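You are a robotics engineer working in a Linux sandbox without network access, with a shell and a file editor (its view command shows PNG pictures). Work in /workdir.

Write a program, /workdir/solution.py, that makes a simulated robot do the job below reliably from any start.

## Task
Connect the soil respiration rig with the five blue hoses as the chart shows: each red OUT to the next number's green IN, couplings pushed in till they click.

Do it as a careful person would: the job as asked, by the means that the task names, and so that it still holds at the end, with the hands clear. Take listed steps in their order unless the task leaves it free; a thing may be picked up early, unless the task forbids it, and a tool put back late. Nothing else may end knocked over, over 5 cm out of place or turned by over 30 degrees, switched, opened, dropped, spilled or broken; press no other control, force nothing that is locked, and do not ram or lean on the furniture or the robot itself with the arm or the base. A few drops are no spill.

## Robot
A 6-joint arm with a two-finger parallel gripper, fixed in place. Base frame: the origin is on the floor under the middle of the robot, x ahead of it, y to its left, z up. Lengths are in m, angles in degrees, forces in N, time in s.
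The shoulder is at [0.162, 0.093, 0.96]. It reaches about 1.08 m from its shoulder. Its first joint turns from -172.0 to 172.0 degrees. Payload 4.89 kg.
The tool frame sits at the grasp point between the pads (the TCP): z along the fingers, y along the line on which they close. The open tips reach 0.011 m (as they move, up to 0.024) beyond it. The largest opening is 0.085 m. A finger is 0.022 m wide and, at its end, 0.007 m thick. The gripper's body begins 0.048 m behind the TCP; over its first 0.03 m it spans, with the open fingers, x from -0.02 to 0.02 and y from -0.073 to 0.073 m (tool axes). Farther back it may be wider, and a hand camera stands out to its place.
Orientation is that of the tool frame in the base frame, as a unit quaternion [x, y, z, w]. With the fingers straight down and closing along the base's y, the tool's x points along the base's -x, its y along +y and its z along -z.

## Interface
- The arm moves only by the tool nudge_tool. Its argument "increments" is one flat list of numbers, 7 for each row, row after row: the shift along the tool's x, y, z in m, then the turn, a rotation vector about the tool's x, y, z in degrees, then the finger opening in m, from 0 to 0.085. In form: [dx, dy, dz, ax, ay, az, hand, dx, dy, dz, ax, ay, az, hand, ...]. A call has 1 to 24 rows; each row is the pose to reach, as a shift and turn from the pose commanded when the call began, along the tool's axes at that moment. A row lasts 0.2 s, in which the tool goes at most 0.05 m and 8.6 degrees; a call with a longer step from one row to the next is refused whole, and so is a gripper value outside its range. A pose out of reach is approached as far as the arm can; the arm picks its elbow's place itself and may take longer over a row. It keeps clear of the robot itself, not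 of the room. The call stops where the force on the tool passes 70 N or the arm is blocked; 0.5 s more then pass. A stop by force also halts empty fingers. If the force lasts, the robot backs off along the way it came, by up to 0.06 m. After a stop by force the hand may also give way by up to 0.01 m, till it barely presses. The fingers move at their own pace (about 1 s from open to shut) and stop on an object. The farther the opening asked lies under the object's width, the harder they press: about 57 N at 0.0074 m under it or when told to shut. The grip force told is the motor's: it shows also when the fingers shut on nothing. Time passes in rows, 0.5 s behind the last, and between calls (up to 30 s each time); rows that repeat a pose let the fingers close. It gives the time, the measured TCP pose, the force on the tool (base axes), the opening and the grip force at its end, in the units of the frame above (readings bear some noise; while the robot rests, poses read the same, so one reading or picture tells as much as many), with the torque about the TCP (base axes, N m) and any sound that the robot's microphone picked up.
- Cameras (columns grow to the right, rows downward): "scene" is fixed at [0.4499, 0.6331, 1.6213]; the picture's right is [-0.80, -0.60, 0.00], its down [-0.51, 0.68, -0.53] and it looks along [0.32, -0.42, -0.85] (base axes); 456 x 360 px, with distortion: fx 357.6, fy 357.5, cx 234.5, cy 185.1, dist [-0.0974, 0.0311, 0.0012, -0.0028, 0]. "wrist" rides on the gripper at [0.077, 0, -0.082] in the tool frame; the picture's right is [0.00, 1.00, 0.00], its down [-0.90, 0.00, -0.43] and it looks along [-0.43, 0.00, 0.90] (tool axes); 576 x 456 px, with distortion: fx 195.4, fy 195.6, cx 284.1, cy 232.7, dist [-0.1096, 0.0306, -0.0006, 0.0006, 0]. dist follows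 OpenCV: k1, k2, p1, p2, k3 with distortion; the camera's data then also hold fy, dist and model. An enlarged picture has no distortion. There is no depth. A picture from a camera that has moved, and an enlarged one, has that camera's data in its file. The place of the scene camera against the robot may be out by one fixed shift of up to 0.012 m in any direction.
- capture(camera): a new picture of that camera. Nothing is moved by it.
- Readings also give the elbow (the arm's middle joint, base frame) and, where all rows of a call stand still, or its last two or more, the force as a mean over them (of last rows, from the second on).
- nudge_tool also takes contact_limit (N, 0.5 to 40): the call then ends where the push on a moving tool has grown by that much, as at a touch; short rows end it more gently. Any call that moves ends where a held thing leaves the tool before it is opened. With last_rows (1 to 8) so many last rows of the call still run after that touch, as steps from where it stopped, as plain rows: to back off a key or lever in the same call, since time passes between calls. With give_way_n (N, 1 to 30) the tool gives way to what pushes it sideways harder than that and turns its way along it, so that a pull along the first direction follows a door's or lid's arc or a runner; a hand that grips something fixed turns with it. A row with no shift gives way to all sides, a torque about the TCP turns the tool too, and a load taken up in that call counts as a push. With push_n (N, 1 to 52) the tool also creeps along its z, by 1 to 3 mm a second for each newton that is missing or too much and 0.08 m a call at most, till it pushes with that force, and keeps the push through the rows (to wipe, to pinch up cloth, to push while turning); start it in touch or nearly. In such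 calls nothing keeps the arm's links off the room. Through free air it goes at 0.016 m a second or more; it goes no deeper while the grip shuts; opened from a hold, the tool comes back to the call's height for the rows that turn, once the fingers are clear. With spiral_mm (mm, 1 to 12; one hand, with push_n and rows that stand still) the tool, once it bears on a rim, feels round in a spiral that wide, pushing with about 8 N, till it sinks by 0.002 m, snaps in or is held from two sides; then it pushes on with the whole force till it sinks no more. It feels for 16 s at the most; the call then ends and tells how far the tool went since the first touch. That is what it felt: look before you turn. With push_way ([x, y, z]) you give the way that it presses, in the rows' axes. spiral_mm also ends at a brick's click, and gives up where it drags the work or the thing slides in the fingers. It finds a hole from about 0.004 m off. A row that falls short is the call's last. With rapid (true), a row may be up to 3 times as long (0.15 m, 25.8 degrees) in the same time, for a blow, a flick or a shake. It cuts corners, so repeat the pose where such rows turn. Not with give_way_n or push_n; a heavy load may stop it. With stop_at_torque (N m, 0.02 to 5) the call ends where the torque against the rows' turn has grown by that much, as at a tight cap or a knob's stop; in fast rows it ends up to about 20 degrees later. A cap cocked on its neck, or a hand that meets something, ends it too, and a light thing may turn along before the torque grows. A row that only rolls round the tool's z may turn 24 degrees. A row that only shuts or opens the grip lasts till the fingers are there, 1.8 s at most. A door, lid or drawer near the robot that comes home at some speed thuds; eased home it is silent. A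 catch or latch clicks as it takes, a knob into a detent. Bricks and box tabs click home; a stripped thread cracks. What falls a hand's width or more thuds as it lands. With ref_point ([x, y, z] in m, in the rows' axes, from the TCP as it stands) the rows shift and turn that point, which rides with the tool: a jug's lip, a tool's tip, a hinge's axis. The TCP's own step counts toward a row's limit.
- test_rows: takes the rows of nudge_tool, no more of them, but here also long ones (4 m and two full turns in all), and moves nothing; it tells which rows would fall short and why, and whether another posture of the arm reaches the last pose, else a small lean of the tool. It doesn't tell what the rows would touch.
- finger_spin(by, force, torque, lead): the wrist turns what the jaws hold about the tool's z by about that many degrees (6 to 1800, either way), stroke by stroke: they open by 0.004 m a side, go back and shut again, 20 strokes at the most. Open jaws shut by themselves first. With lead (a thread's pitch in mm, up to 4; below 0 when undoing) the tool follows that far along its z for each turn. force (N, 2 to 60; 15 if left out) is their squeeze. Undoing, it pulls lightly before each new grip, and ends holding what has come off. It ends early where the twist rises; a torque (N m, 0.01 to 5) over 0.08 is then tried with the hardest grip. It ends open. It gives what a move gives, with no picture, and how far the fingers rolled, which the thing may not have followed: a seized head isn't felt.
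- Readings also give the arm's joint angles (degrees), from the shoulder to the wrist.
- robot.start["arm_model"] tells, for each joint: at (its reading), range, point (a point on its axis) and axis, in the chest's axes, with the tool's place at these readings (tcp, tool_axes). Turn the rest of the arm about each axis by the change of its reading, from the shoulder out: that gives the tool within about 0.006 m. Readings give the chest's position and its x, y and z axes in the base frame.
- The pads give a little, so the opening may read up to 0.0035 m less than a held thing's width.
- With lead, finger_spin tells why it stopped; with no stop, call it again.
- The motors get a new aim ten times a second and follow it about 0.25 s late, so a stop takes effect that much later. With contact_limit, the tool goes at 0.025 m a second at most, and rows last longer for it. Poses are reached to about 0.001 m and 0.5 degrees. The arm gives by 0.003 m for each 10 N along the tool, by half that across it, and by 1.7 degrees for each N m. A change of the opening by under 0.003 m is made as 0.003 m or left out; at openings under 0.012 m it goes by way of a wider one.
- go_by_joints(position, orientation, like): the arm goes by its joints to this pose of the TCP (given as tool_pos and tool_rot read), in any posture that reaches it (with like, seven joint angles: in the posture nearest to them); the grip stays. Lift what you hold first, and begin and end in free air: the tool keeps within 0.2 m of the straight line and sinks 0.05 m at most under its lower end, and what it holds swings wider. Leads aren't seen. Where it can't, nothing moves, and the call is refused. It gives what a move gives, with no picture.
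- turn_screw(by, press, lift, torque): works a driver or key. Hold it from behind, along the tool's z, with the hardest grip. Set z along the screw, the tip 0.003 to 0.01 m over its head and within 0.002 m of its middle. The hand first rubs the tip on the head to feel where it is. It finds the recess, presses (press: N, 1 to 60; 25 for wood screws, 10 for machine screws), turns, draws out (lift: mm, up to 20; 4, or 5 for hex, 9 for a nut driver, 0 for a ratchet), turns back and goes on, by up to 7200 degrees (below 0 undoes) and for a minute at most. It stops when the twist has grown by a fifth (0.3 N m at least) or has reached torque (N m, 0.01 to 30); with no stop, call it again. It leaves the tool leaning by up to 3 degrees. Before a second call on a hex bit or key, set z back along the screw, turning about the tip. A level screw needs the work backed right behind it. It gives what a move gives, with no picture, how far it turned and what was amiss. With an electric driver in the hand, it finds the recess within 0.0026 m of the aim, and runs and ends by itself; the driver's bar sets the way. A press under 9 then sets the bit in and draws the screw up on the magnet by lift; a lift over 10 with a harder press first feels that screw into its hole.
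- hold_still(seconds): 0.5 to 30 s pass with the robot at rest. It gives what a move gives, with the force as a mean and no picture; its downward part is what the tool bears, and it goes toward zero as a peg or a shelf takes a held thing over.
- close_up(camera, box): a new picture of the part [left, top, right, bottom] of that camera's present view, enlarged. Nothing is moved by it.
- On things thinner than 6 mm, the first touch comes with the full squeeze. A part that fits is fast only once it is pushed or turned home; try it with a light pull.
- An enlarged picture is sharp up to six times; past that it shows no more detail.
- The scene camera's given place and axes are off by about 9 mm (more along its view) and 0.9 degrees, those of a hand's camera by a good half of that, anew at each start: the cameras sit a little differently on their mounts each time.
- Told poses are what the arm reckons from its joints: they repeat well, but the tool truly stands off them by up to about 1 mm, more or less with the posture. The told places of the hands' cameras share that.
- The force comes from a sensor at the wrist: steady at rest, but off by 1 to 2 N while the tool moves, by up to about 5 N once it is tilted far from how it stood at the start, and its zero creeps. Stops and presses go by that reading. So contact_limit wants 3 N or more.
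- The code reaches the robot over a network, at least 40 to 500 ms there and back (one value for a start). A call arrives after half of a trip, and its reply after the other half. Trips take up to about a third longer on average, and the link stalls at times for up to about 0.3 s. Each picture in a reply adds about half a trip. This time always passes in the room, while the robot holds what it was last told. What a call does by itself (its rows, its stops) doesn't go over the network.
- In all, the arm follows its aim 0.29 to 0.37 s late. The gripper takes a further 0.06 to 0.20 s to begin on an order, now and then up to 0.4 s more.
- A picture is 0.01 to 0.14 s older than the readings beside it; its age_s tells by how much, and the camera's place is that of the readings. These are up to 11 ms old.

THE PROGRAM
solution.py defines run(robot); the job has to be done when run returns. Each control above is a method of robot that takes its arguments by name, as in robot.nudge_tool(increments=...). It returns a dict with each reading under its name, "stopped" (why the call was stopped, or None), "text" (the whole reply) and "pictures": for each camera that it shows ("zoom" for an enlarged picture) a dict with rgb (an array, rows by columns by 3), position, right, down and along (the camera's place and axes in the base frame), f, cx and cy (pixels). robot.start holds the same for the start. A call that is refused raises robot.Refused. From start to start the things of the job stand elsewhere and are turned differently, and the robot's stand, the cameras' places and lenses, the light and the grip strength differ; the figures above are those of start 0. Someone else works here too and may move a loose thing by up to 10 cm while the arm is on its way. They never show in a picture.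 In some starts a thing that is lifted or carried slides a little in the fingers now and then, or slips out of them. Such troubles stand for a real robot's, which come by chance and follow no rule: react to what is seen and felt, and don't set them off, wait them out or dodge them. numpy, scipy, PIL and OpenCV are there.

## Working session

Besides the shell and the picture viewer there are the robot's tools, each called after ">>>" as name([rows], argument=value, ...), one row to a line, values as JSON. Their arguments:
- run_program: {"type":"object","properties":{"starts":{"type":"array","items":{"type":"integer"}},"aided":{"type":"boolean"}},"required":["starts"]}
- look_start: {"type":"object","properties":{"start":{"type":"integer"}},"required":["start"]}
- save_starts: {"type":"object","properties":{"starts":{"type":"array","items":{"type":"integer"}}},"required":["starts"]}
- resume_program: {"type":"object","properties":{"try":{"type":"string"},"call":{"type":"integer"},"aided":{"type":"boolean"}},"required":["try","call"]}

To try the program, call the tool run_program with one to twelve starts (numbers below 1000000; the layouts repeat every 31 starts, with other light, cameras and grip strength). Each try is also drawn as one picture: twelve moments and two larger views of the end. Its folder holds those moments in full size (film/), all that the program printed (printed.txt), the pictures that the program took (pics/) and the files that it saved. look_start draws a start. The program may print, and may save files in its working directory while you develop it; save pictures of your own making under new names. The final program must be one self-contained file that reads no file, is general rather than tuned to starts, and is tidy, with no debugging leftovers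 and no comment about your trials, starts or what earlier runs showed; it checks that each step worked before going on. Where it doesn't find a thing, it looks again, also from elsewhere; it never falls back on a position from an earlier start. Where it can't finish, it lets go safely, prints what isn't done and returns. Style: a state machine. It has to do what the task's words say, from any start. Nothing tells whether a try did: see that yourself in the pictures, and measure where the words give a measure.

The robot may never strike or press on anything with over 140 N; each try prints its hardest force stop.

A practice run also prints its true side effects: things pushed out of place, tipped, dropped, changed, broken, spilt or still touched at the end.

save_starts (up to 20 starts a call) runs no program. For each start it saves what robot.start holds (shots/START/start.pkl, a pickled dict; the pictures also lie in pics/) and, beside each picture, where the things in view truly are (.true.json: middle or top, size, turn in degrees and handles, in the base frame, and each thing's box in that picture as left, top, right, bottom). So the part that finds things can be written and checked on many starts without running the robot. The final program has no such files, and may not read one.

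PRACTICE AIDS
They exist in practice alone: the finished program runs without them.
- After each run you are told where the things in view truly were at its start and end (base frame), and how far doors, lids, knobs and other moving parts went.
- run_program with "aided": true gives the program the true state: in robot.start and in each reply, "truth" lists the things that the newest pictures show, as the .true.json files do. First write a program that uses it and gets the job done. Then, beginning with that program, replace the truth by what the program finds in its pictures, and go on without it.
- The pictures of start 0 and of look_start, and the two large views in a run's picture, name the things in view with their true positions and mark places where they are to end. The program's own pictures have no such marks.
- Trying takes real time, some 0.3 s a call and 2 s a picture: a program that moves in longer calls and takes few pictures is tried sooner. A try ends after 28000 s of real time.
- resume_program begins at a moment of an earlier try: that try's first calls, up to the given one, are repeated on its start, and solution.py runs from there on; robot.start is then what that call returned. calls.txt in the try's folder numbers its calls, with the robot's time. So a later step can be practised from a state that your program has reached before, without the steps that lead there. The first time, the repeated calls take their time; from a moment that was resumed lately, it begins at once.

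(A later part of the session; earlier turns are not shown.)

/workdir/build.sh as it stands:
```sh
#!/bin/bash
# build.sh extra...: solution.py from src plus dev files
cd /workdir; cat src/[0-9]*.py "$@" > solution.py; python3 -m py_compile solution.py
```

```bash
def plan_grasp(arm, coupling, balls, wanted, rolls=range(-90, 91, 15)):
    """The best way to take a coupling by its sleeve, coming as nearly along wanted as there is room; or None."""
    balls = balls[np.linalg.norm(balls[:, :3] - coupling.middle, axis=1) < 0.33]
    facing = unit(across(wanted, coupling.axis))
    lying = abs(coupling.axis[2]) < 0.5
    options = []
    for roll, skew, lean, opening in itertools.product(rolls, (0, 4, -4, 8, -8), (55, 45, 65), (0.036, 0.029, 0.024)):
        cost = abs(roll) / 30 + abs(skew) / 5 + (0.036 - opening) * 100 + abs(lean - (55 if lying else 45)) / 10
        options.append((cost, roll, skew, lean, opening))
    best = None
    for cost, roll, skew, lean, opening in sorted(options):
        if best is not None and cost >= best.cost:
            break
        belly = turn(coupling.axis, roll) @ facing
        rot = hand_frame(turn(belly, skew) @ coupling.axis, belly, lean)
        depth = 0.0 if lying else 0.004
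        pos = coupling.middle - (0.002 + depth / 2) * coupling.axis + (depth - PAD_END) * rot[:, 2]
        room = min(hand_room(pos - back * belly, rot, opening, balls, arm.floor) for back in (0, 0.015, 0.04))
        cost += 1500 * max(0.003 - room, 0)
        if (best is None or cost < best.cost) and arm.reaches([pos, pos - 0.1 * belly], rot):
            best = Grasp(pos, rot, opening, belly, cost)
    return best
EOF
python3 - <<'EOF'
s=open('/workdir/src/00_head.py').read()
s=s.replace("from scipy.spatial.transform","from scipy.spatial.distance import cdist\nfrom scipy.spatial.transform").replace("import functools","import enum\nimport functools")
open('/workdir/src/00_head.py','w').write(s)
s=open('/workdir/src/40_rig.py').read()
a=s.index('class Rig:')
s=s[:a]+'''class Port:
    """One port; state is None while it is free, else "in" or, once its coupling is seen to be home, "home"."""

    def __init__(self, place, red, station):
        self.place, self.red, self.state = place, red, None
        self.name = f"{'OUT' if red else 'IN'} {station}"


class Rig:
    """The row of ports. Its frame: ahead points from the robot's side to the chart, left along the row."""

    def __init__(self, places):
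        self.middle = (places.max(0) + places.min(0)) / 2
        way = np.linalg.svd((places - places.mean(0))[:, :2])[2][0]
        ahead = np.array([way[1], -way[0], 0.0])
        self.ahead = ahead * np.sign(ahead @ self.middle)
        self.left = np.cross(Z, self.ahead)
        self.table = float(np.median(places[:, 2])) - PORT_HEIGHT
        self.ports, self.links = [], []

    def at(self, ahead, left, up):
        """A point from the middle of the row of ports; up counts from the table."""
        ahead, left, up = (np.asarray(value, float)[..., None] for value in (ahead, left, up))
        return self.middle * [1, 1, 0] + ahead * self.ahead + left * self.left + (up + self.table) * Z

    def local(self, points):
        offset = points - self.at(0, 0, 0)
        return np.stack([offset @ self.ahead, offset @ self.left, offset[..., 2]], -1)

    def chain(self, places, reds):
        """Pairs each OUT with the next station's IN; the first station has an OUT alone, the last an IN."""
        order = np.argsort(places @ self.left)
        order = order if reds[order[0]] else order[::-1]
        stations = np.split(order, np.flatnonzero(np.abs(np.diff(places[order] @ self.left)) > 1.4 * PORT_PAIR) + 1)
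        if [sorted(reds[port] for port in station) for station in stations] != [[True]] + 4 * [[False, True]] + [[False]]:
            raise Setback("the ports seen do not make up the six stations")
        self.ports = [Port(places[port], reds[port], number + 1)
                      for number, station in enumerate(stations) for port in station]
        self.links = list(zip([port for port in self.ports if port.red], [port for port in self.ports if not port.red]))

    def balls(self, without=None):
        """Balls (x, y, z, radius) on the rig, on the chart behind it, and on the hoses that stand in its ports."""
        reach = np.abs(self.local(np.array([port.place for port in self.ports]))[:, 1]).max() + 0.06
        profile = ([(BOARD_FRONT, BOARD_HEIGHT)] + [(LID_FRONT, up) for up in np.arange(LID_HEIGHT, 0, -0.008)]
                   + [(ahead, LID_HEIGHT) for ahead in np.arange(LID_FRONT, LID_BACK, 0.008)]
                   + [(0.11 + 0.2 * up, up) for up in np.arange(0, 0.3, 0.02)])
        ahead, up = np.array(profile).T
        surface = self.at(ahead[:, None], np.arange(-reach, reach, 0.008), up[:, None]).reshape(-1, 3)
        balls = [np.c_[surface, np.zeros(len(surface))]]
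        for port in self.ports:
            if port is not without:
                balls.append([[*(port.place - 0.007 * Z), COLLAR_RADIUS]])
            if port is not without and port.state:
                heights = np.arange(0.006, 0.13, 0.006)
                balls.append(np.c_[port.place + heights[:, None] * Z, np.where(heights < 0.025, SLEEVE_RADIUS, 0.005)])
        for first, second in self.links:
            if first.state and second.state:
                top = np.linspace(first.place, second.place, 12) + (ARCH_HEIGHT - PORT_HEIGHT - 0.025) * Z
                balls.append(np.c_[top, np.full(len(top), 0.02)])
        return np.concatenate(balls)
'''
open('/workdir/src/40_rig.py','w').write(s)
EOF
cat > src/80_job.py <<'EOF'


State = enum.Enum("State", "FIND_RIG SURVEY PICK TURN_UP CHOOSE_PORT PLUG CHECK_SEAT PRESS_HOME FETCH "
                           "BRING RECOVER PUT_DOWN LAST_LOOK END")


class Job:
    """The state machine. Each state is a method that returns the next one; a setback leads to RECOVER."""

    MOST_SETBACKS = 20

    def __init__(self, robot):
        self.arm = Arm(robot)
        self.eye = Eye(robot, self.arm)
        self.rig = None
        self.setbacks = 0
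        self.target = None          # the coupling to take next, what lies beside it, and the way to come at it
        self.held = None            # the coupling in the fingers, in the tool's frame
        self.port = None            # the port being worked on
        self.heading = None         # the level way along which the hand comes to that port
        self.side = 1               # 1 if the free end hangs left of the hand, else -1
        self.hanging = None         # where the free end of a half connected hose should hang
        self.presses = 0

    def run(self):
        state = State.FIND_RIG
        while state is not State.END:
            try:
                state = getattr(self, state.name.lower())()
            except (Setback, self.arm.robot.Refused) as setback:
                print(f"{state.name}: {setback}")
                self.setbacks += 1
                state = State.RECOVER if self.setbacks <= self.MOST_SETBACKS else State.END
        self.report()

    def report(self):
        if self.rig is None:
            print("Not done: the rig was not found, no hose is connected.")
            return
        for first, second in self.rig.links:
            if not first.state == second.state == "home":
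                print(f"Not done: {first.name} to {second.name}.")

    # Shared steps

    def back_off(self):
        """Takes the hand into the free air before the rig."""
        arm, rig = self.arm, self.rig
        ahead, left, up = rig.local(arm.pos)
        if ahead > -0.15 or up < 0.16:
            if up < 0.06:
                arm.move(arm.pos + 0.06 * Z, step=0.02)
            pos = rig.at(min(ahead, -0.16), left, max(up, 0.18))
            rot = arm.rot if arm.reaches([arm.pos, pos], arm.rot, 0.5) else self.eased(pos, arm.rot)
            arm.move(pos, rot, step=0.025)

    def eased(self, pos, rot):
        """rot, turned about the vertical so that the last joint is well off its end, on the side where it is now."""
        for swivel in (0, 15, -15, 30, -30, 50, -50):
            joints = self.arm.solve(pos, turn(Z, swivel) @ rot, 4.0)
            if joints is not None and abs(joints[5] - self.arm.joints[5]) < 120:
                return turn(Z, swivel) @ rot
        raise Setback("no pose is in reach there")

    def travel(self, pos, rot, opening=None):
        """Goes to a pose by way of the free air before the rig."""
        self.back_off()
        ahead, left, up = self.rig.local(pos)
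        above = self.rig.at(min(ahead, -0.16), left, max(up, 0.19))
        self.arm.move(above, rot if self.arm.reaches([pos, above], rot, 1.0) else self.near_to(pos, above, rot), opening)
        self.arm.move(pos, rot, step=0.025)

    def near_to(self, pos, above, rot):
        """A rotation in reach at above from which rot at pos follows without a spin of the wrist."""
        goal = self.arm.solve(pos, rot, 0.5)
        for swivel in (15, -15, 30, -30, 50, -50):
            joints = self.arm.solve(above, turn(Z, swivel) @ rot)
            if joints is not None and goal is not None and abs(joints[5] - goal[5]) < 120:
                return turn(Z, swivel) @ rot
        raise Setback("no pose is in reach there")

    def holding(self):
        return self.arm.opening < 0.002 < self.arm.gap

    def take(self):
        """Takes the target by its sleeve, after a close look from two sides."""
        arm = self.arm
        coupling, balls, wanted = self.target
        grasp = plan_grasp(arm, coupling, balls, wanted)
        if grasp is None:
            raise Setback("the coupling is out of reach")
        hover = grasp.pos - 0.06 * grasp.belly
        views = []
        aside = [hover - 0.03 * grasp.belly - 0.04 * coupling.axis + side * grasp.rot[:, 1] for side in (0.05, -0.05, 0)]
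        self.travel(next((pos for pos in aside if arm.reaches([pos, hover], grasp.rot)), hover), grasp.rot, 0.05)
        for _ in range(2):
            arm.rest(0.5)
            views.append(self.eye.enlarge(box_grid(coupling.middle, 0.036, 0.072), clear=False))
            if len(views) == 1:
                arm.move(hover, grasp.rot, step=0.02)
        found = find_couplings(views, box_grid(coupling.middle, 0.008, 0.002), directions(coupling.axis, 20, 8), 1)
        if not found:
            raise Setback("the coupling is no longer where it was")
        coupling = refine(views, found[0], 0.001, 3)
        grasp = plan_grasp(arm, coupling, balls, grasp.belly, rolls=(0, 5, -5))
        if grasp is None:
            raise Setback("the coupling is out of reach")
        arm.move(grasp.pos - 0.03 * grasp.belly, grasp.rot, grasp.opening, step=0.015)
        arm.settle(grasp.pos - 0.03 * grasp.belly, grasp.rot)
        arm.move(grasp.pos, grasp.rot, step=0.005, contact_limit=8)
        arm.grip(0.0)
        self.held = Coupling(arm.rot.T @ (coupling.middle - arm.pos) * [1, 0, 1],
                             unit(arm.rot.T @ coupling.axis * [1, 0, 1]), 0)
        self.check_grip()
        return grasp

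    def check_grip(self):
        if abs(self.arm.gap - 2 * SLEEVE_RADIUS) > 0.003:
            raise Setback("the fingers do not hold a sleeve")

    def look_at_held(self):
        """Measures how the coupling sits in the fingers now."""
        arm = self.arm
        arm.rest(0.5)
        self.check_grip()
        middle, axis = arm.pos + arm.rot @ self.held.middle, arm.rot @ self.held.axis
        belly = np.cross(axis, arm.rot[:, 1])
        for along, depth, tilts in ((0.004, 0.003, (0,)), (0.018, 0.009, range(-40, 41, 8))):
            view = self.eye.enlarge([middle + (0.03 + along) * axis, middle - (0.04 + along) * axis], clear=False)
            shifts = box_grid(0, [along, 0.001, depth], 0.001) @ np.array([axis, arm.rot[:, 1], belly])
            guess = best_of([view], middle + shifts, np.array([turn(arm.rot[:, 1], t) @ axis for t in tilts]), 0.0015)
            seen = refine([view], guess, 0.002, 5, 30, held=True)
            if seen.score > 0.35:
                self.held = Coupling(arm.rot.T @ (seen.middle - arm.pos), arm.rot.T @ seen.axis, seen.score)
                return
        raise Setback("the coupling is not seen in the fingers")

    def upright(self, tip, heading):
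        """The tool's pose that holds the coupling upright with its tip there."""
        lean = np.degrees(np.arctan2(self.held.axis[0], self.held.axis[2]))
        rot = hand_frame(-Z, heading, lean)
        return tip - rot @ (self.held.middle + TIP * self.held.axis), rot

    def way_in(self, port, heading):
        """What it costs to plug a port from that heading: the lack of room, or infinity out of reach."""
        pos, rot = self.upright(port.place + (SEATED - TIP) * Z, heading)
        places = [pos + 0.005 * Z, pos + 0.06 * Z, pos + 0.06 * Z - 0.04 * heading, pos + 0.06 * Z - 0.09 * heading]
        if not self.arm.reaches(places, rot, 4.0):
            return np.inf
        balls = self.rig.balls(without=port)
        room = min(hand_room(place, rot, 0.023, balls, self.arm.floor) for place in places)
        return 1000 * max(0.004 - room, 0)

    def let_go(self):
        """Opens round a coupling that stands in its port and draws the hand away."""
        self.arm.grip(0.023)
        self.held = None
        self.arm.move(self.arm.pos - 0.09 * self.arm.rot[:, 2], step=0.015)

    def rise(self, port, view):
        """How far the coupling in a port stands over its seat; None if none is seen there."""
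        seat = port.place + SEATED * Z
        side = unit(np.cross(Z, seat - view.pos))
        shifts = box_grid(0.005 * Z, [0.002, 0, 0.009], 0.00025) @ np.array([side, Z, Z])
        seen = best_of([view], seat + shifts, -Z[None], 0.0006)
        return seen.middle[2] - seat[2] if seen.score > 0.12 else None

    def next_work(self):
        """The state that goes on with the job when the hand is empty."""
        for first, second in self.rig.links:
            for port, other in ((first, second), (second, first)):
                if port.state == "in":
                    self.port = port
                    return State.CHECK_SEAT
                if other.state == "home" and not port.state:
                    self.port = port
                    return State.FETCH
        return State.LAST_LOOK if all(port.state for port in self.rig.ports) else State.SURVEY

    # States

    def find_rig(self):
        """Finds the ports, and from them how the hand camera truly sits."""
        arm, eye = self.arm, self.eye
        arm.move(np.r_[arm.pos[:2], max(arm.pos[2], 1.05)], opening=0.085)
        shift = np.array([(0, 0, 0), (-0.08, 0.15, 0.05), (-0.08, -0.15, 0.05), (0.1, 0, 0.05)][self.setbacks % 4])
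        views = []
        for y in (0.1, 0.3):
            eye.go(np.array([0.55, y, 1.2]) + shift, np.array([0.85, 0.2, 0.85]) + shift * [1, 1, 0], X, 12)
            views += [eye.picture([u - 112, 76, u + 112, 253]) for u in (112, 288, 464)]
        places = rough_ports(views)
        if places is None:
            raise Setback("no row of ports is seen")
        views = []
        for spots in (RIG_VIEWS, MORE_RIG_VIEWS):
            rig = Rig(places)
            arm.floor = rig.table
            for ahead, left, up, swivel, raise_by in spots:
                eye.go(rig.at(ahead, left, up), rig.at(0, left, PORT_HEIGHT), turn(Z, swivel) @ rig.ahead, raise_by)
                views += [eye.enlarge(rig.at([[-0.03], [0.03]], left + np.array(part), PORT_HEIGHT))
                          for part in ((-0.21, 0.01), (-0.01, 0.21))]
            for view in views:
                view.set_mount(np.zeros(6))
            eye.mount, places, reds = calibrate(views, rig.table + PORT_HEIGHT)
            if len(places) == 10:
                break
        rig = Rig(places)
        rig.chain(places, reds)
        self.rig, arm.floor = rig, rig.table
        return State.SURVEY

    def survey(self):
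        """Looks over the table and chooses a coupling of a hose that nothing lies on."""
        arm, rig = self.arm, self.rig
        self.back_off()
        swap = self.setbacks % 2
        spots = [(-0.29 if (number + swap) % 2 else -0.17, left) for number, left in enumerate((-0.33, -0.11, 0.11, 0.33))]
        views = []
        for ahead, left in spots if rig.local(arm.pos)[1] < 0 else spots[::-1]:
            self.eye.go(rig.at(ahead, left, 0.39), rig.at(-0.2, left, 0), rig.ahead, 22, 0.085)
            views += [self.eye.picture([u - 161, 0, u + 161, 255]) for u in (161, 415)]
        table = Table(views, rig)
        choices = []
        for index, coupling in enumerate(table.couplings):
            balls = np.r_[table.beside(index), rig.balls()]
            grasp = plan_grasp(arm, coupling, balls, -Z, rolls=(0, 5, -5))
            if grasp is not None:
                cost = grasp.cost + 1000 * max(table.burden(index) + 0.004, 0) * 2 + 20 * max(0.33 - coupling.score, 0)
                choices.append((cost, (coupling, balls, -Z)))
        if not choices:
            raise Setback("no coupling that can be taken is seen on the table")
        self.target = min(choices, key=lambda choice: choice[0])[1]
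        return State.PICK

    def pick(self):
        self.take()
        self.arm.move(self.arm.pos + 0.1 * Z, step=0.015)
        self.check_grip()
        return State.TURN_UP

    def turn_up(self):
        """Brings the coupling upright. The wrist spins while the fingers point down, so the hose hangs clear."""
        arm, rig = self.arm, self.rig
        left = np.clip(rig.local(arm.pos)[1], -0.25, 0.25)
        high = rig.at(-0.17, left, 0.25)
        arm.move(high, self.eased(high, hand_frame(unit(arm.rot[:, 0] * [1, 1, 0]), -Z, 90)), step=0.015, swing=4)
        arm.move(rig.at(-0.23, left, 0.25), hand_frame(-rig.ahead, -Z, 90), step=0.02, swing=6)
        arm.move(*self.upright(rig.at(-0.13, left, 0.18), rig.ahead), step=0.02, swing=5)
        arm.rest(1.0)
        self.look_at_held()
        middle = arm.pos + arm.rot @ self.held.middle
        scores = {}
        for side in (1, -1):
            place = middle + side * HANG_ASIDE * rig.left - HANG_BELOW * Z
            view = self.eye.enlarge(box_grid(place, [0.01, 0.05, 0.06], 0.02), clear=False)
            found = find_couplings([view], box_grid(place, 0.024, 0.003), directions(-Z, 40), 1)
            scores[side] = found[0].score if found else 0
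        self.side = max(scores, key=scores.get)
        if scores[self.side] < 0.2:
            raise Setback("the hose's other end does not hang free")
        return State.CHOOSE_PORT

    def choose_port(self):
        """Chooses an open link, and a heading with which the free end comes to hang before its second port."""
        rig, side = self.rig, self.side
        links = [sorted(link, key=lambda port: side * port.place @ rig.left)
                 for link in rig.links if not (link[0].state or link[1].state)]
        links.sort(key=lambda link: -side * link[0].place @ rig.left)
        choices = [(self.way_in(link[0], turn(Z, side * swivel) @ rig.ahead) + (45 - swivel) / 5 + rank, swivel, link[0])
                   for rank, link in enumerate(links) for swivel in (45, 38, 32, 26)]
        cost, swivel, self.port = min(choices, key=lambda choice: choice[0])
        if not np.isfinite(cost):
            raise Setback("no port is in reach with this end")
        self.heading = turn(Z, side * swivel) @ rig.ahead
        self.hanging = self.port.place + side * HANG_ASIDE * np.cross(Z, self.heading) + (SEATED - HANG_BELOW) * Z
        pos, rot = self.upright(self.port.place + 0.06 * Z - 0.09 * self.heading, self.heading)
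        self.travel(pos, rot)
        return State.PLUG

    def plug(self):
        """Sets the tip into the port, feeling for the bore if it meets the rim, and pushes till it clicks."""
        arm, port, heading = self.arm, self.port, self.heading
        arm.move(*self.upright(port.place + 0.035 * Z, heading), step=0.015, swing=4)
        self.look_at_held()
        pos, rot = self.upright(port.place, heading)
        arm.move(pos + 0.012 * Z, rot, step=0.01, swing=3)
        arm.move(pos + 0.003 * Z, rot, step=0.004, contact_limit=8)
        arm.settle(pos + 0.003 * Z, rot)
        arm.clicked = False
        for _ in range(3):
            if arm.press_down(pos[2] - 0.0055, 18) < pos[2] - 0.004:
                break
            arm.move(arm.pos + 0.002 * Z, rot)
            arm.rows([(arm.pos, arm.rot)] * 5, push_n=9, spiral_mm=6, push_way=(arm.rot.T @ -Z).tolist())
            self.check_grip()
            arm.move(*self.upright(arm.pos + arm.rot @ (self.held.middle + TIP * self.held.axis), heading), swing=2)
        else:
            raise Setback(f"the tip did not find the bore of {port.name}")
        port.state = "in"
        corner = (rot @ [PAD_HALF, 0, PAD_END])[2]
        arm.press_down(max(pos[2] + SEATED - TIP - 0.004, port.place[2] - corner + 0.001), 46)
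        self.let_go()
        self.presses = 0
        return State.CHECK_SEAT

    def check_seat(self):
        """Looks whether the sleeve sits on its collar."""
        port = self.port
        rise = self.rise(port, self.eye.enlarge([port.place - 0.02 * Z, port.place + 0.075 * Z], clear=False))
        if rise is None:
            port.state = None
            raise Setback(f"no coupling stands in {port.name}")
        if rise < 0.0022 and (self.arm.clicked or self.presses):
            port.state = "home"
            return self.next_work()
        self.target = Coupling(port.place + (SEATED + rise) * Z, -Z, 0)
        return State.PRESS_HOME

    def press_home(self):
        """Takes the ferrule, so that the pads bear on the sleeve's shoulder, and presses firmly."""
        arm = self.arm
        self.presses += 1
        if self.presses > 3:
            self.presses = 0
            raise Setback(f"the coupling in {self.port.name} does not go home")
        rot = hand_frame(-Z, self.heading, 55)
        pos = self.target.middle + (0.002 - SLEEVE_BACK) * Z - rot @ [PAD_HALF, 0, PAD_END]
        arm.move(pos - 0.05 * self.heading, rot, 0.023, step=0.02)
        arm.move(pos, rot, step=0.005, contact_limit=8)
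        arm.grip(0.0)
        arm.clicked = False
        arm.press_down(pos[2] - 0.014, 52)
        self.let_go()
        return State.CHECK_SEAT

    def fetch(self):
        """Finds the free end of the half connected hose and takes it."""
        arm, rig = self.arm, self.rig
        self.back_off()
        arm.rest(1.0)
        views = []
        for swivel in (25 * self.side, -25 * self.side):
            heading = turn(Z, swivel) @ rig.ahead
            self.eye.go(self.hanging - 0.19 * heading + 0.13 * Z, self.hanging, heading, 10, 0.085)
            views.append(self.eye.enlarge(box_grid(self.hanging, [0.02, 0.08, 0.08], 0.04)))
        found = find_couplings(views, box_grid(self.hanging, 0.05, 0.003), directions(-Z, 50), 3)
        found = [coupling for coupling in found
                 if all(norm(coupling.middle - port.place - SEATED * Z) > 0.012 for port in rig.ports if port.state)]
        if not found:
            raise Setback("the free end is not seen")
        self.target = found[0], rig.balls(), rig.ahead
        self.take()
        return State.BRING

    def bring(self):
        """Carries the second end up before the lids and to its port."""
        arm, rig, port = self.arm, self.rig, self.port
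        arm.move(arm.pos + 0.04 * Z - 0.015 * rig.ahead, step=0.01)
        cost, swivel = min((self.way_in(port, turn(Z, swivel) @ rig.ahead) + abs(swivel) / 10, swivel)
                           for swivel in (0, 10, -10, 20, -20, 30, -30))
        if not np.isfinite(cost):
            raise Setback(f"{port.name} is out of reach")
        self.heading = turn(Z, swivel) @ rig.ahead
        arm.move(*self.upright(rig.at(-0.055, rig.local(arm.pos)[1], PORT_HEIGHT + 0.035), self.heading), step=0.012, swing=4)
        arm.move(*self.upright(port.place + 0.045 * Z - 0.045 * self.heading, self.heading), step=0.012, swing=4)
        return State.PLUG

    def recover(self):
        return State.END

    def last_look(self):
        self.back_off()
        return State.END


RIG_VIEWS = [  # ahead, left, up, swivel, raise_by
    (-0.05, 0.2, 0.33, 0, 20), (-0.22, 0.12, 0.28, 0, 15), (-0.22, -0.12, 0.28, 0, 15), (-0.05, -0.2, 0.33, 0, 20),
    (-0.06, -0.08, 0.35, -60, 20), (-0.06, 0.08, 0.35, 60, 20), (-0.15, 0, 0.33, 150, 5)]
MORE_RIG_VIEWS = [(-0.12, left, 0.36, 0, 20) for left in (0.36, 0.18, 0, -0.18, -0.36)]


def run(robot):
    Job(robot).run()
EOF
cat > dev.py <<'EOF'

# ---------------- development logging ----------------
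import pickle,warnings
np.set_printoptions(precision=4,suppress=True,linewidth=200)
LOG=[]
class Spy:
    def __init__(s,r): s.r=r; s.start=r.start; s.Refused=r.Refused; s.truth=r.start.get('truth'); s.n=0; s.t=0
    def __getattr__(s,k):
        f=getattr(s.r,k)
        def g(**kw):
            q=f(**kw); s.n+=1; s.t=q.get('time_s',s.t)
            if q.get('pictures'): s.truth=q.get('truth')
            if q.get('heard') and q['heard']!='snap': print('  heard',q['heard'],'call',s.n)
            if 'spiral_mm' in kw: print('  spiral',q.get('the tool went since the first touch'),str(q['stopped'])[17:45],'call',s.n)
            return q
        return g
def vs(views): return [('view',{k:v for k,v in w.__dict__.items() if k!='tones'}) for w in views]
def err(c,F=np.eye(3)):
    T=[t for t in (SPY.truth or []) if t['name']=='hose coupling']
    if not T: return ''
    t=min(T,key=lambda t:norm(t['centre']-c.middle))
    return '%s t%d/%d'%(((c.middle-t['centre'])@F*1000).round(1),angle(c.axis,-Z),t['tilt'])
def wrap(cls,name,after):
    f=getattr(cls,name) if cls else globals()[name]
    def g(*a,**k):
        r=f(*a,**k); after(r,*a,**k); return r
    if cls: setattr(cls,name,g)
    else: globals()[name]=g
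def _fc(r,views,spots,axes,most,*a,**k):
    LOG.append(dict(kind='find',n=SPY.n,views=vs(views),box=(spots.min(0),spots.max(0)),most=most,found=[tuple(c) for c in r],truth=SPY.truth))
wrap(None,'find_couplings',_fc)
def _rf(r,views,guess,*a,**k):
    if k.get('held'):
        LOG.append(dict(kind='held',n=SPY.n,views=vs(views),guess=tuple(guess),found=tuple(r),truth=SPY.truth,pos=JOB.arm.pos,rot=JOB.arm.rot))
        R=JOB.arm.rot; hd=unit(R[:,2]*[1,1,0]); m=R.T@(r.middle-JOB.arm.pos); ax=R.T@r.axis
        print('  held %.2f moved'%r.score,((m-JOB.held.middle)*1000).round(1),'lean %.0f'%np.degrees(np.arctan2(ax[0],ax[2])),'err',err(r,np.c_[hd,np.cross(Z,hd),Z]))
    elif len(a)==2 and a[0]==0.001: print('  close %.2f'%r.score,r.middle.round(3),err(r))
wrap(None,'refine',_rf)
def _pd(r,arm,lowest,most): print('  press',most,'%.1f'%((r-lowest)*1000),'click' if arm.clicked else '','left',arm.force.round(0))
wrap(Arm,'press_down',_pd)
def _ri(r,job,port,view):
    LOG.append(dict(kind='rise',n=SPY.n,views=vs([view]),port=port.place,found=r,truth=SPY.truth))
    T=[t for t in (SPY.truth or []) if t['name']=='hose coupling' and norm(t['centre']-port.place)<0.04]
    print('  rise',port.name,r if r is None else round(r*1000,1),[t['centre'][2] for t in T])
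wrap(Job,'rise',_ri)
def _tb(r,t,views,rig):
    LOG.append(dict(kind='table',n=SPY.n,rig={k:v for k,v in rig.__dict__.items() if k not in('ports','links')},views=vs(views),couplings=[tuple(c) for c in t.couplings],hoses=t.hoses))
    LOG[-2]['views']=[]
    print('  table',len(t.couplings),'burden',[round(t.burden(i)*1000) for i in range(len(t.couplings))])
wrap(Table,'__init__',_tb)
def _state(name):
    f=getattr(Job,name)
    def g(s):
        print(name.upper(),'call',SPY.n,'t %.0f'%SPY.t); return f(s)
    setattr(Job,name,g)
for st in State:
    if hasattr(Job,st.name.lower()): _state(st.name.lower())
def run(robot):
    global SPY,JOB
    import sys,io
    SPY=Spy(robot); JOB=Job(SPY)
    out=sys.stdout; buf=sys.stdout=io.StringIO()
    try: JOB.run()
    finally:
        sys.stdout=out; text=buf.getvalue(); open('log.txt','w').write(text)
        pickle.dump(LOG,open('d.pkl','wb'))
        for l in text.splitlines():
            if ': ' in l or 'heard' in l: print(l[:130])
        print('spirals',text.count('spiral'),'presses',text.count('PRESS_HOME call'),'home',sum(p.state=='home' for p in JOB.rig.ports) if JOB.rig else None)
EOF
./build.sh dev.py && python3 tab.py
```

```text
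2 10 7.9 [0.8, 0.3, 1.3, 1.2, 1.2, 1.3, 1.5, 1.6, 1.2, 1.2] [1040, 986, 1064, 990, 1051, 1042, 1068, 1029, 1072, 1073]
3 10 7.6 [1.3, 1.3, 0.5, 0.6, 1.3, 1.0, 1.0, 1.3, 0.8, 1.0] [1060, 1072, 1068, 1056, 1069, 1066, 1063, 1048, 1072, 1049]
5 10 8.7 [2.3, 2.7, 2.3, 2.1, 2.0, 2.5, 3.1, 3.0, 2.5, 3.0] [1102, 1086, 1087, 1173, 1091, 1173, 1142, 1156, 1164, 1126]
6 10 7.9 [1.4, 1.4, 1.7, 1.6, 1.5, 1.9, 1.8, 1.9, 1.7, 1.0] [1107, 1112, 1101, 1116, 1088, 1138, 1096, 1104, 1087, 1085]
7 10 8.6 [2.5, 2.3, 2.2, 2.7, 2.5, 2.1, 2.1, 2.1, 1.9, 2.0] [1058, 1079, 1085, 1093, 1088, 1089, 1093, 1039, 1015, 1116]
13 10 7.1 [0.8, 1.2, 1.2, 1.0, 1.4, 1.0, 1.1, 1.9, 1.6, 1.4] [1106, 1081, 1143, 1184, 1183, 1159, 1184, 1153, 1154, 1151]
17 10 6.7 [2.2, 2.3, 2.3, 2.1, 2.5, 2.4, 2.8, 2.5, 2.0, 1.9] [1017, 1161, 1015, 1110, 1123, 1087, 1085, 1148, 1082, 1151]
19 10 7.0 [1.8, 2.0, 2.8, 3.0, 2.6, 2.5, 3.2, 2.6, 2.5, 2.5] [1131, 1149, 1176, 1099, 1141, 1176, 1165, 1176, 1095, 1175]
```

```bash
cd /workdir && sed -i "s/norm(D\['rig'\].local(c.middle+FERRULE_BACK\*c.axis)-h\[-1\])/norm(c.middle+FERRULE_BACK*c.axis-h[-1])/; s/for p in h:/for p in rig.local(h):/" tab.py && ./build.sh dev.py && wc -l solution.py
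```

```text
1198 solution.py
```

>>> run_program(starts=[10,3,6,17], aided=true)

```text
start 10: the program ran to its end; ended at 159 s after 107 calls; force stops 0; side effects: none; picture: runs/020_start10/film.png
truly, at the start (base frame, m): air hose middle [0.568, 0.539, 0.744]; hose coupling middle [0.665, 0.58, 0.748], turned -87.0 degrees; hose coupling middle [0.668, 0.508, 0.748], turned -87.0 degrees; air hose middle [0.587, 0.362, 0.744]; hose coupling middle [0.686, 0.398, 0.748], turned -90.0 degrees; hose coupling middle [0.686, 0.326, 0.748], turned -90.0 degrees; air hose middle [0.549, 0.225, 0.744]; hose coupling middle [0.652, 0.203, 0.748], turned -122.0 degrees; hose coupling middle [0.614, 0.142, 0.748], turned -122.0 degrees; air hose middle [0.58, 0.087, 0.744]; hose coupling middle [0.682, 0.112, 0.748], turned -96.0 degrees; hose coupling middle [0.674, 0.04, 0.748], turned -96.0 degrees; air hose middle [0.506, -0.116, 0.744]; hose coupling middle [0.592, -0.055, 0.748], turned -75.0 degrees; hose coupling middle [0.611, -0.125, 0.748], turned -75.0 degrees; soil respiration rig middle [0.78, 0.2, 0.793], turned -90.0 degrees
truly, at the end (base frame, m): air hose middle [0.568, 0.539, 0.744]; hose coupling middle [0.665, 0.58, 0.748], turned -87.0 degrees; hose coupling middle [0.668, 0.508, 0.748], turned -87.0 degrees; air hose middle [0.587, 0.362, 0.744]; hose coupling middle [0.686, 0.398, 0.748], turned -90.0 degrees; hose coupling middle [0.686, 0.326, 0.748], turned -90.0 degrees; hose coupling middle [0.652, 0.203, 0.748], turned -122.0 degrees; hose coupling middle [0.614, 0.142, 0.748], turned -122.0 degrees; air hose middle [0.58, 0.087, 0.744]; hose coupling middle [0.682, 0.112, 0.748], turned -96.0 degrees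; hose coupling middle [0.674, 0.04, 0.748], turned -96.0 degrees; air hose middle [0.718, -0.001, 0.916]; hose coupling middle [0.72, 0.003, 0.794], turned 43.0 degrees; hose coupling middle [0.76, 0.043, 0.859], turned 43.0 degrees; soil respiration rig middle [0.78, 0.2, 0.793], turned -90.0 degrees; hose chart middle [1.005, 0.29, 0.873], turned -85.0 degrees
FETCH: the coupling is no longer where it was
Not done: OUT 1 to IN 2.
Not done: OUT 2 to IN 3.
Not done: OUT 3 to IN 4.
Not done: OUT 4 to IN 5.
Not done: OUT 5 to IN 6.
spirals 0 presses 0 home 1

start 3: the program ran to its end; ended at 195 s after 108 calls; force stops 0; side effects: none; picture: runs/020_start3/film.png
truly, at the start (base frame, m): air hose middle [0.536, 0.449, 0.744]; hose coupling middle [0.633, 0.49, 0.748], turned -87.0 degrees; hose coupling middle [0.637, 0.418, 0.748], turned -87.0 degrees; air hose middle [0.536, 0.276, 0.744]; hose coupling middle [0.639, 0.296, 0.748], turned -99.0 degrees; hose coupling middle [0.628, 0.225, 0.748], turned -99.0 degrees; air hose middle [0.532, 0.099, 0.747]; hose coupling middle [0.621, 0.157, 0.748], turned -76.0 degrees; hose coupling middle [0.634, 0.09, 0.748], turned -74.0 degrees; air hose middle [0.549, 0.023, 0.747]; hose coupling middle [0.645, -0.001, 0.749], turned -124.0 degrees; hose coupling middle [0.626, -0.047, 0.748], turned -114.0 degrees; air hose middle [0.564, -0.151, 0.744]; hose coupling middle [0.661, -0.112, 0.748], turned -88.0 degrees; hose coupling middle [0.663, -0.184, 0.748], turned -88.0 degrees
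truly, at the end (base frame, m): air hose middle [0.536, 0.449, 0.744]; hose coupling middle [0.633, 0.49, 0.748], turned -87.0 degrees; hose coupling middle [0.637, 0.418, 0.748], turned -87.0 degrees; air hose middle [0.536, 0.276, 0.744]; hose coupling middle [0.639, 0.296, 0.748], turned -99.0 degrees; hose coupling middle [0.628, 0.225, 0.748], turned -99.0 degrees; air hose middle [0.532, 0.099, 0.747]; hose coupling middle [0.621, 0.157, 0.748], turned -76.0 degrees; hose coupling middle [0.634, 0.09, 0.748], turned -74.0 degrees; air hose middle [0.549, 0.023, 0.747]; hose coupling middle [0.645, -0.001, 0.749], turned -124.0 degrees; hose coupling middle [0.626, -0.047, 0.748], turned -114.0 degrees; air hose middle [0.72, 0.391, 0.917]; hose coupling middle [0.76, 0.347, 0.859], turned 136.0 degrees; hose coupling middle [0.721, 0.386, 0.795], turned 136.0 degrees; soil respiration rig middle [0.78, 0.15, 0.793], turned -90.0 degrees
FETCH: the coupling is no longer where it was
Not done: OUT 1 to IN 2.
Not done: OUT 2 to IN 3.
Not done: OUT 3 to IN 4.
Not done: OUT 4 to IN 5.
Not done: OUT 5 to IN 6.
spirals 0 presses 0 home 1

start 6: the program ran to its end; ended at 545 s after 320 calls; force stops 0; side effects: none; picture: runs/020_start6/film.png
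truly, at the start (base frame, m): air hose middle [0.583, 0.662, 0.744]; hose coupling middle [0.687, 0.654, 0.748], turned -115.0 degrees; hose coupling middle [0.658, 0.588, 0.748], turned -114.0 degrees; air hose middle [0.595, 0.396, 0.744]; hose coupling middle [0.67, 0.469, 0.748], turned -66.0 degrees; hose coupling middle [0.7, 0.403, 0.748], turned -66.0 degrees; air hose middle [0.607, 0.235, 0.744]; hose coupling middle [0.693, 0.294, 0.748], turned -75.0 degrees; hose coupling middle [0.709, 0.234, 0.748], turned -69.0 degrees; air hose middle [0.591, 0.059, 0.75]; hose coupling middle [0.676, 0.1, 0.749], turned 131.0 degrees; hose coupling middle [0.683, 0.075, 0.749], turned 84.0 degrees; air hose middle [0.625, 0.01, 0.744]; hose coupling middle [0.73, 0.013, 0.748], turned -108.0 degrees; hose coupling middle [0.707, -0.056, 0.748], turned -108.0 degrees
truly, at the end (base frame, m): air hose middle [0.814, 0.538, 0.957]; hose coupling middle [0.81, 0.497, 0.859], turned 133.0 degrees; hose coupling middle [0.81, 0.575, 0.859], turned 134.0 degrees; air hose middle [0.771, 0.383, 0.917]; hose coupling middle [0.81, 0.339, 0.859], turned 135.0 degrees; hose coupling middle [0.772, 0.378, 0.795], turned 136.0 degrees; air hose middle [0.814, 0.082, 0.955]; hose coupling middle [0.81, 0.025, 0.859], turned 57.0 degrees; hose coupling middle [0.81, 0.142, 0.859], turned 44.0 degrees; air hose middle [0.591, 0.059, 0.75]; hose coupling middle [0.676, 0.1, 0.749], turned 131.0 degrees; hose coupling middle [0.683, 0.075, 0.749], turned 84.0 degrees; air hose middle [0.625, 0.01, 0.744]; hose coupling middle [0.73, 0.013, 0.748], turned -108.0 degrees; hose coupling middle [0.707, -0.056, 0.748], turned -108.0 degrees; soil respiration rig middle [0.83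, 0.3, 0.793], turned -90.0 degrees
FETCH: the coupling is no longer where it was
Not done: OUT 2 to IN 3.
Not done: OUT 3 to IN 4.
Not done: OUT 4 to IN 5.
spirals 1 presses 0 home 5

start 17: the program ran to its end; ended at 323 s after 221 calls; force stops 0; side effects: none; picture: runs/020_start17/film.png
truly, at the start (base frame, m): air hose middle [0.649, 0.495, 0.744]; hose coupling middle [0.729, 0.561, 0.748], turned -69.0 degrees; hose coupling middle [0.747, 0.51, 0.748], turned -61.0 degrees; air hose middle [0.724, 0.438, 0.749]; hose coupling middle [0.798, 0.363, 0.748], turned -154.0 degrees; hose coupling middle [0.737, 0.336, 0.748], turned -151.0 degrees; air hose middle [0.681, 0.299, 0.744]; hose coupling middle [0.781, 0.268, 0.748], turned -128.0 degrees; hose coupling middle [0.737, 0.211, 0.748], turned -127.0 degrees; air hose middle [0.652, 0.114, 0.744]; hose coupling middle [0.748, 0.159, 0.748], turned -95.0 degrees; hose coupling middle [0.741, 0.087, 0.748], turned -95.0 degrees; air hose middle [0.543, 0.067, 0.743]; hose coupling middle [0.643, 0.098, 0.748], turned -93.0 degrees; hose coupling middle [0.64, 0.026, 0.748], turned -93.0 degrees
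truly, at the end (base frame, m): air hose middle [0.649, 0.495, 0.744]; hose coupling middle [0.729, 0.561, 0.748], turned -69.0 degrees; hose coupling middle [0.747, 0.51, 0.748], turned -61.0 degrees; air hose middle [0.724, 0.438, 0.749]; hose coupling middle [0.798, 0.363, 0.748], turned -154.0 degrees; hose coupling middle [0.737, 0.336, 0.748], turned -151.0 degrees; air hose middle [0.865, 0.032, 0.955]; hose coupling middle [0.86, -0.025, 0.859], turned 51.0 degrees; hose coupling middle [0.86, 0.092, 0.859], turned 49.0 degrees; air hose middle [0.652, 0.114, 0.744]; hose coupling middle [0.748, 0.159, 0.748], turned -95.0 degrees; hose coupling middle [0.741, 0.087, 0.748], turned -95.0 degrees; air hose middle [0.819, 0.126, 0.916]; hose coupling middle [0.821, 0.129, 0.794], turned 45.0 degrees; hose coupling middle [0.86, 0.171, 0.859], turned 46.0 degrees; soil respiration rig middle [0.88, 0.25, 0.793], turned -90.0 degrees
FETCH: the coupling is no longer where it was
Not done: OUT 1 to IN 2.
Not done: OUT 2 to IN 3.
Not done: OUT 3 to IN 4.
Not done: OUT 4 to IN 5.
spirals 2 presses 0 home 3
```

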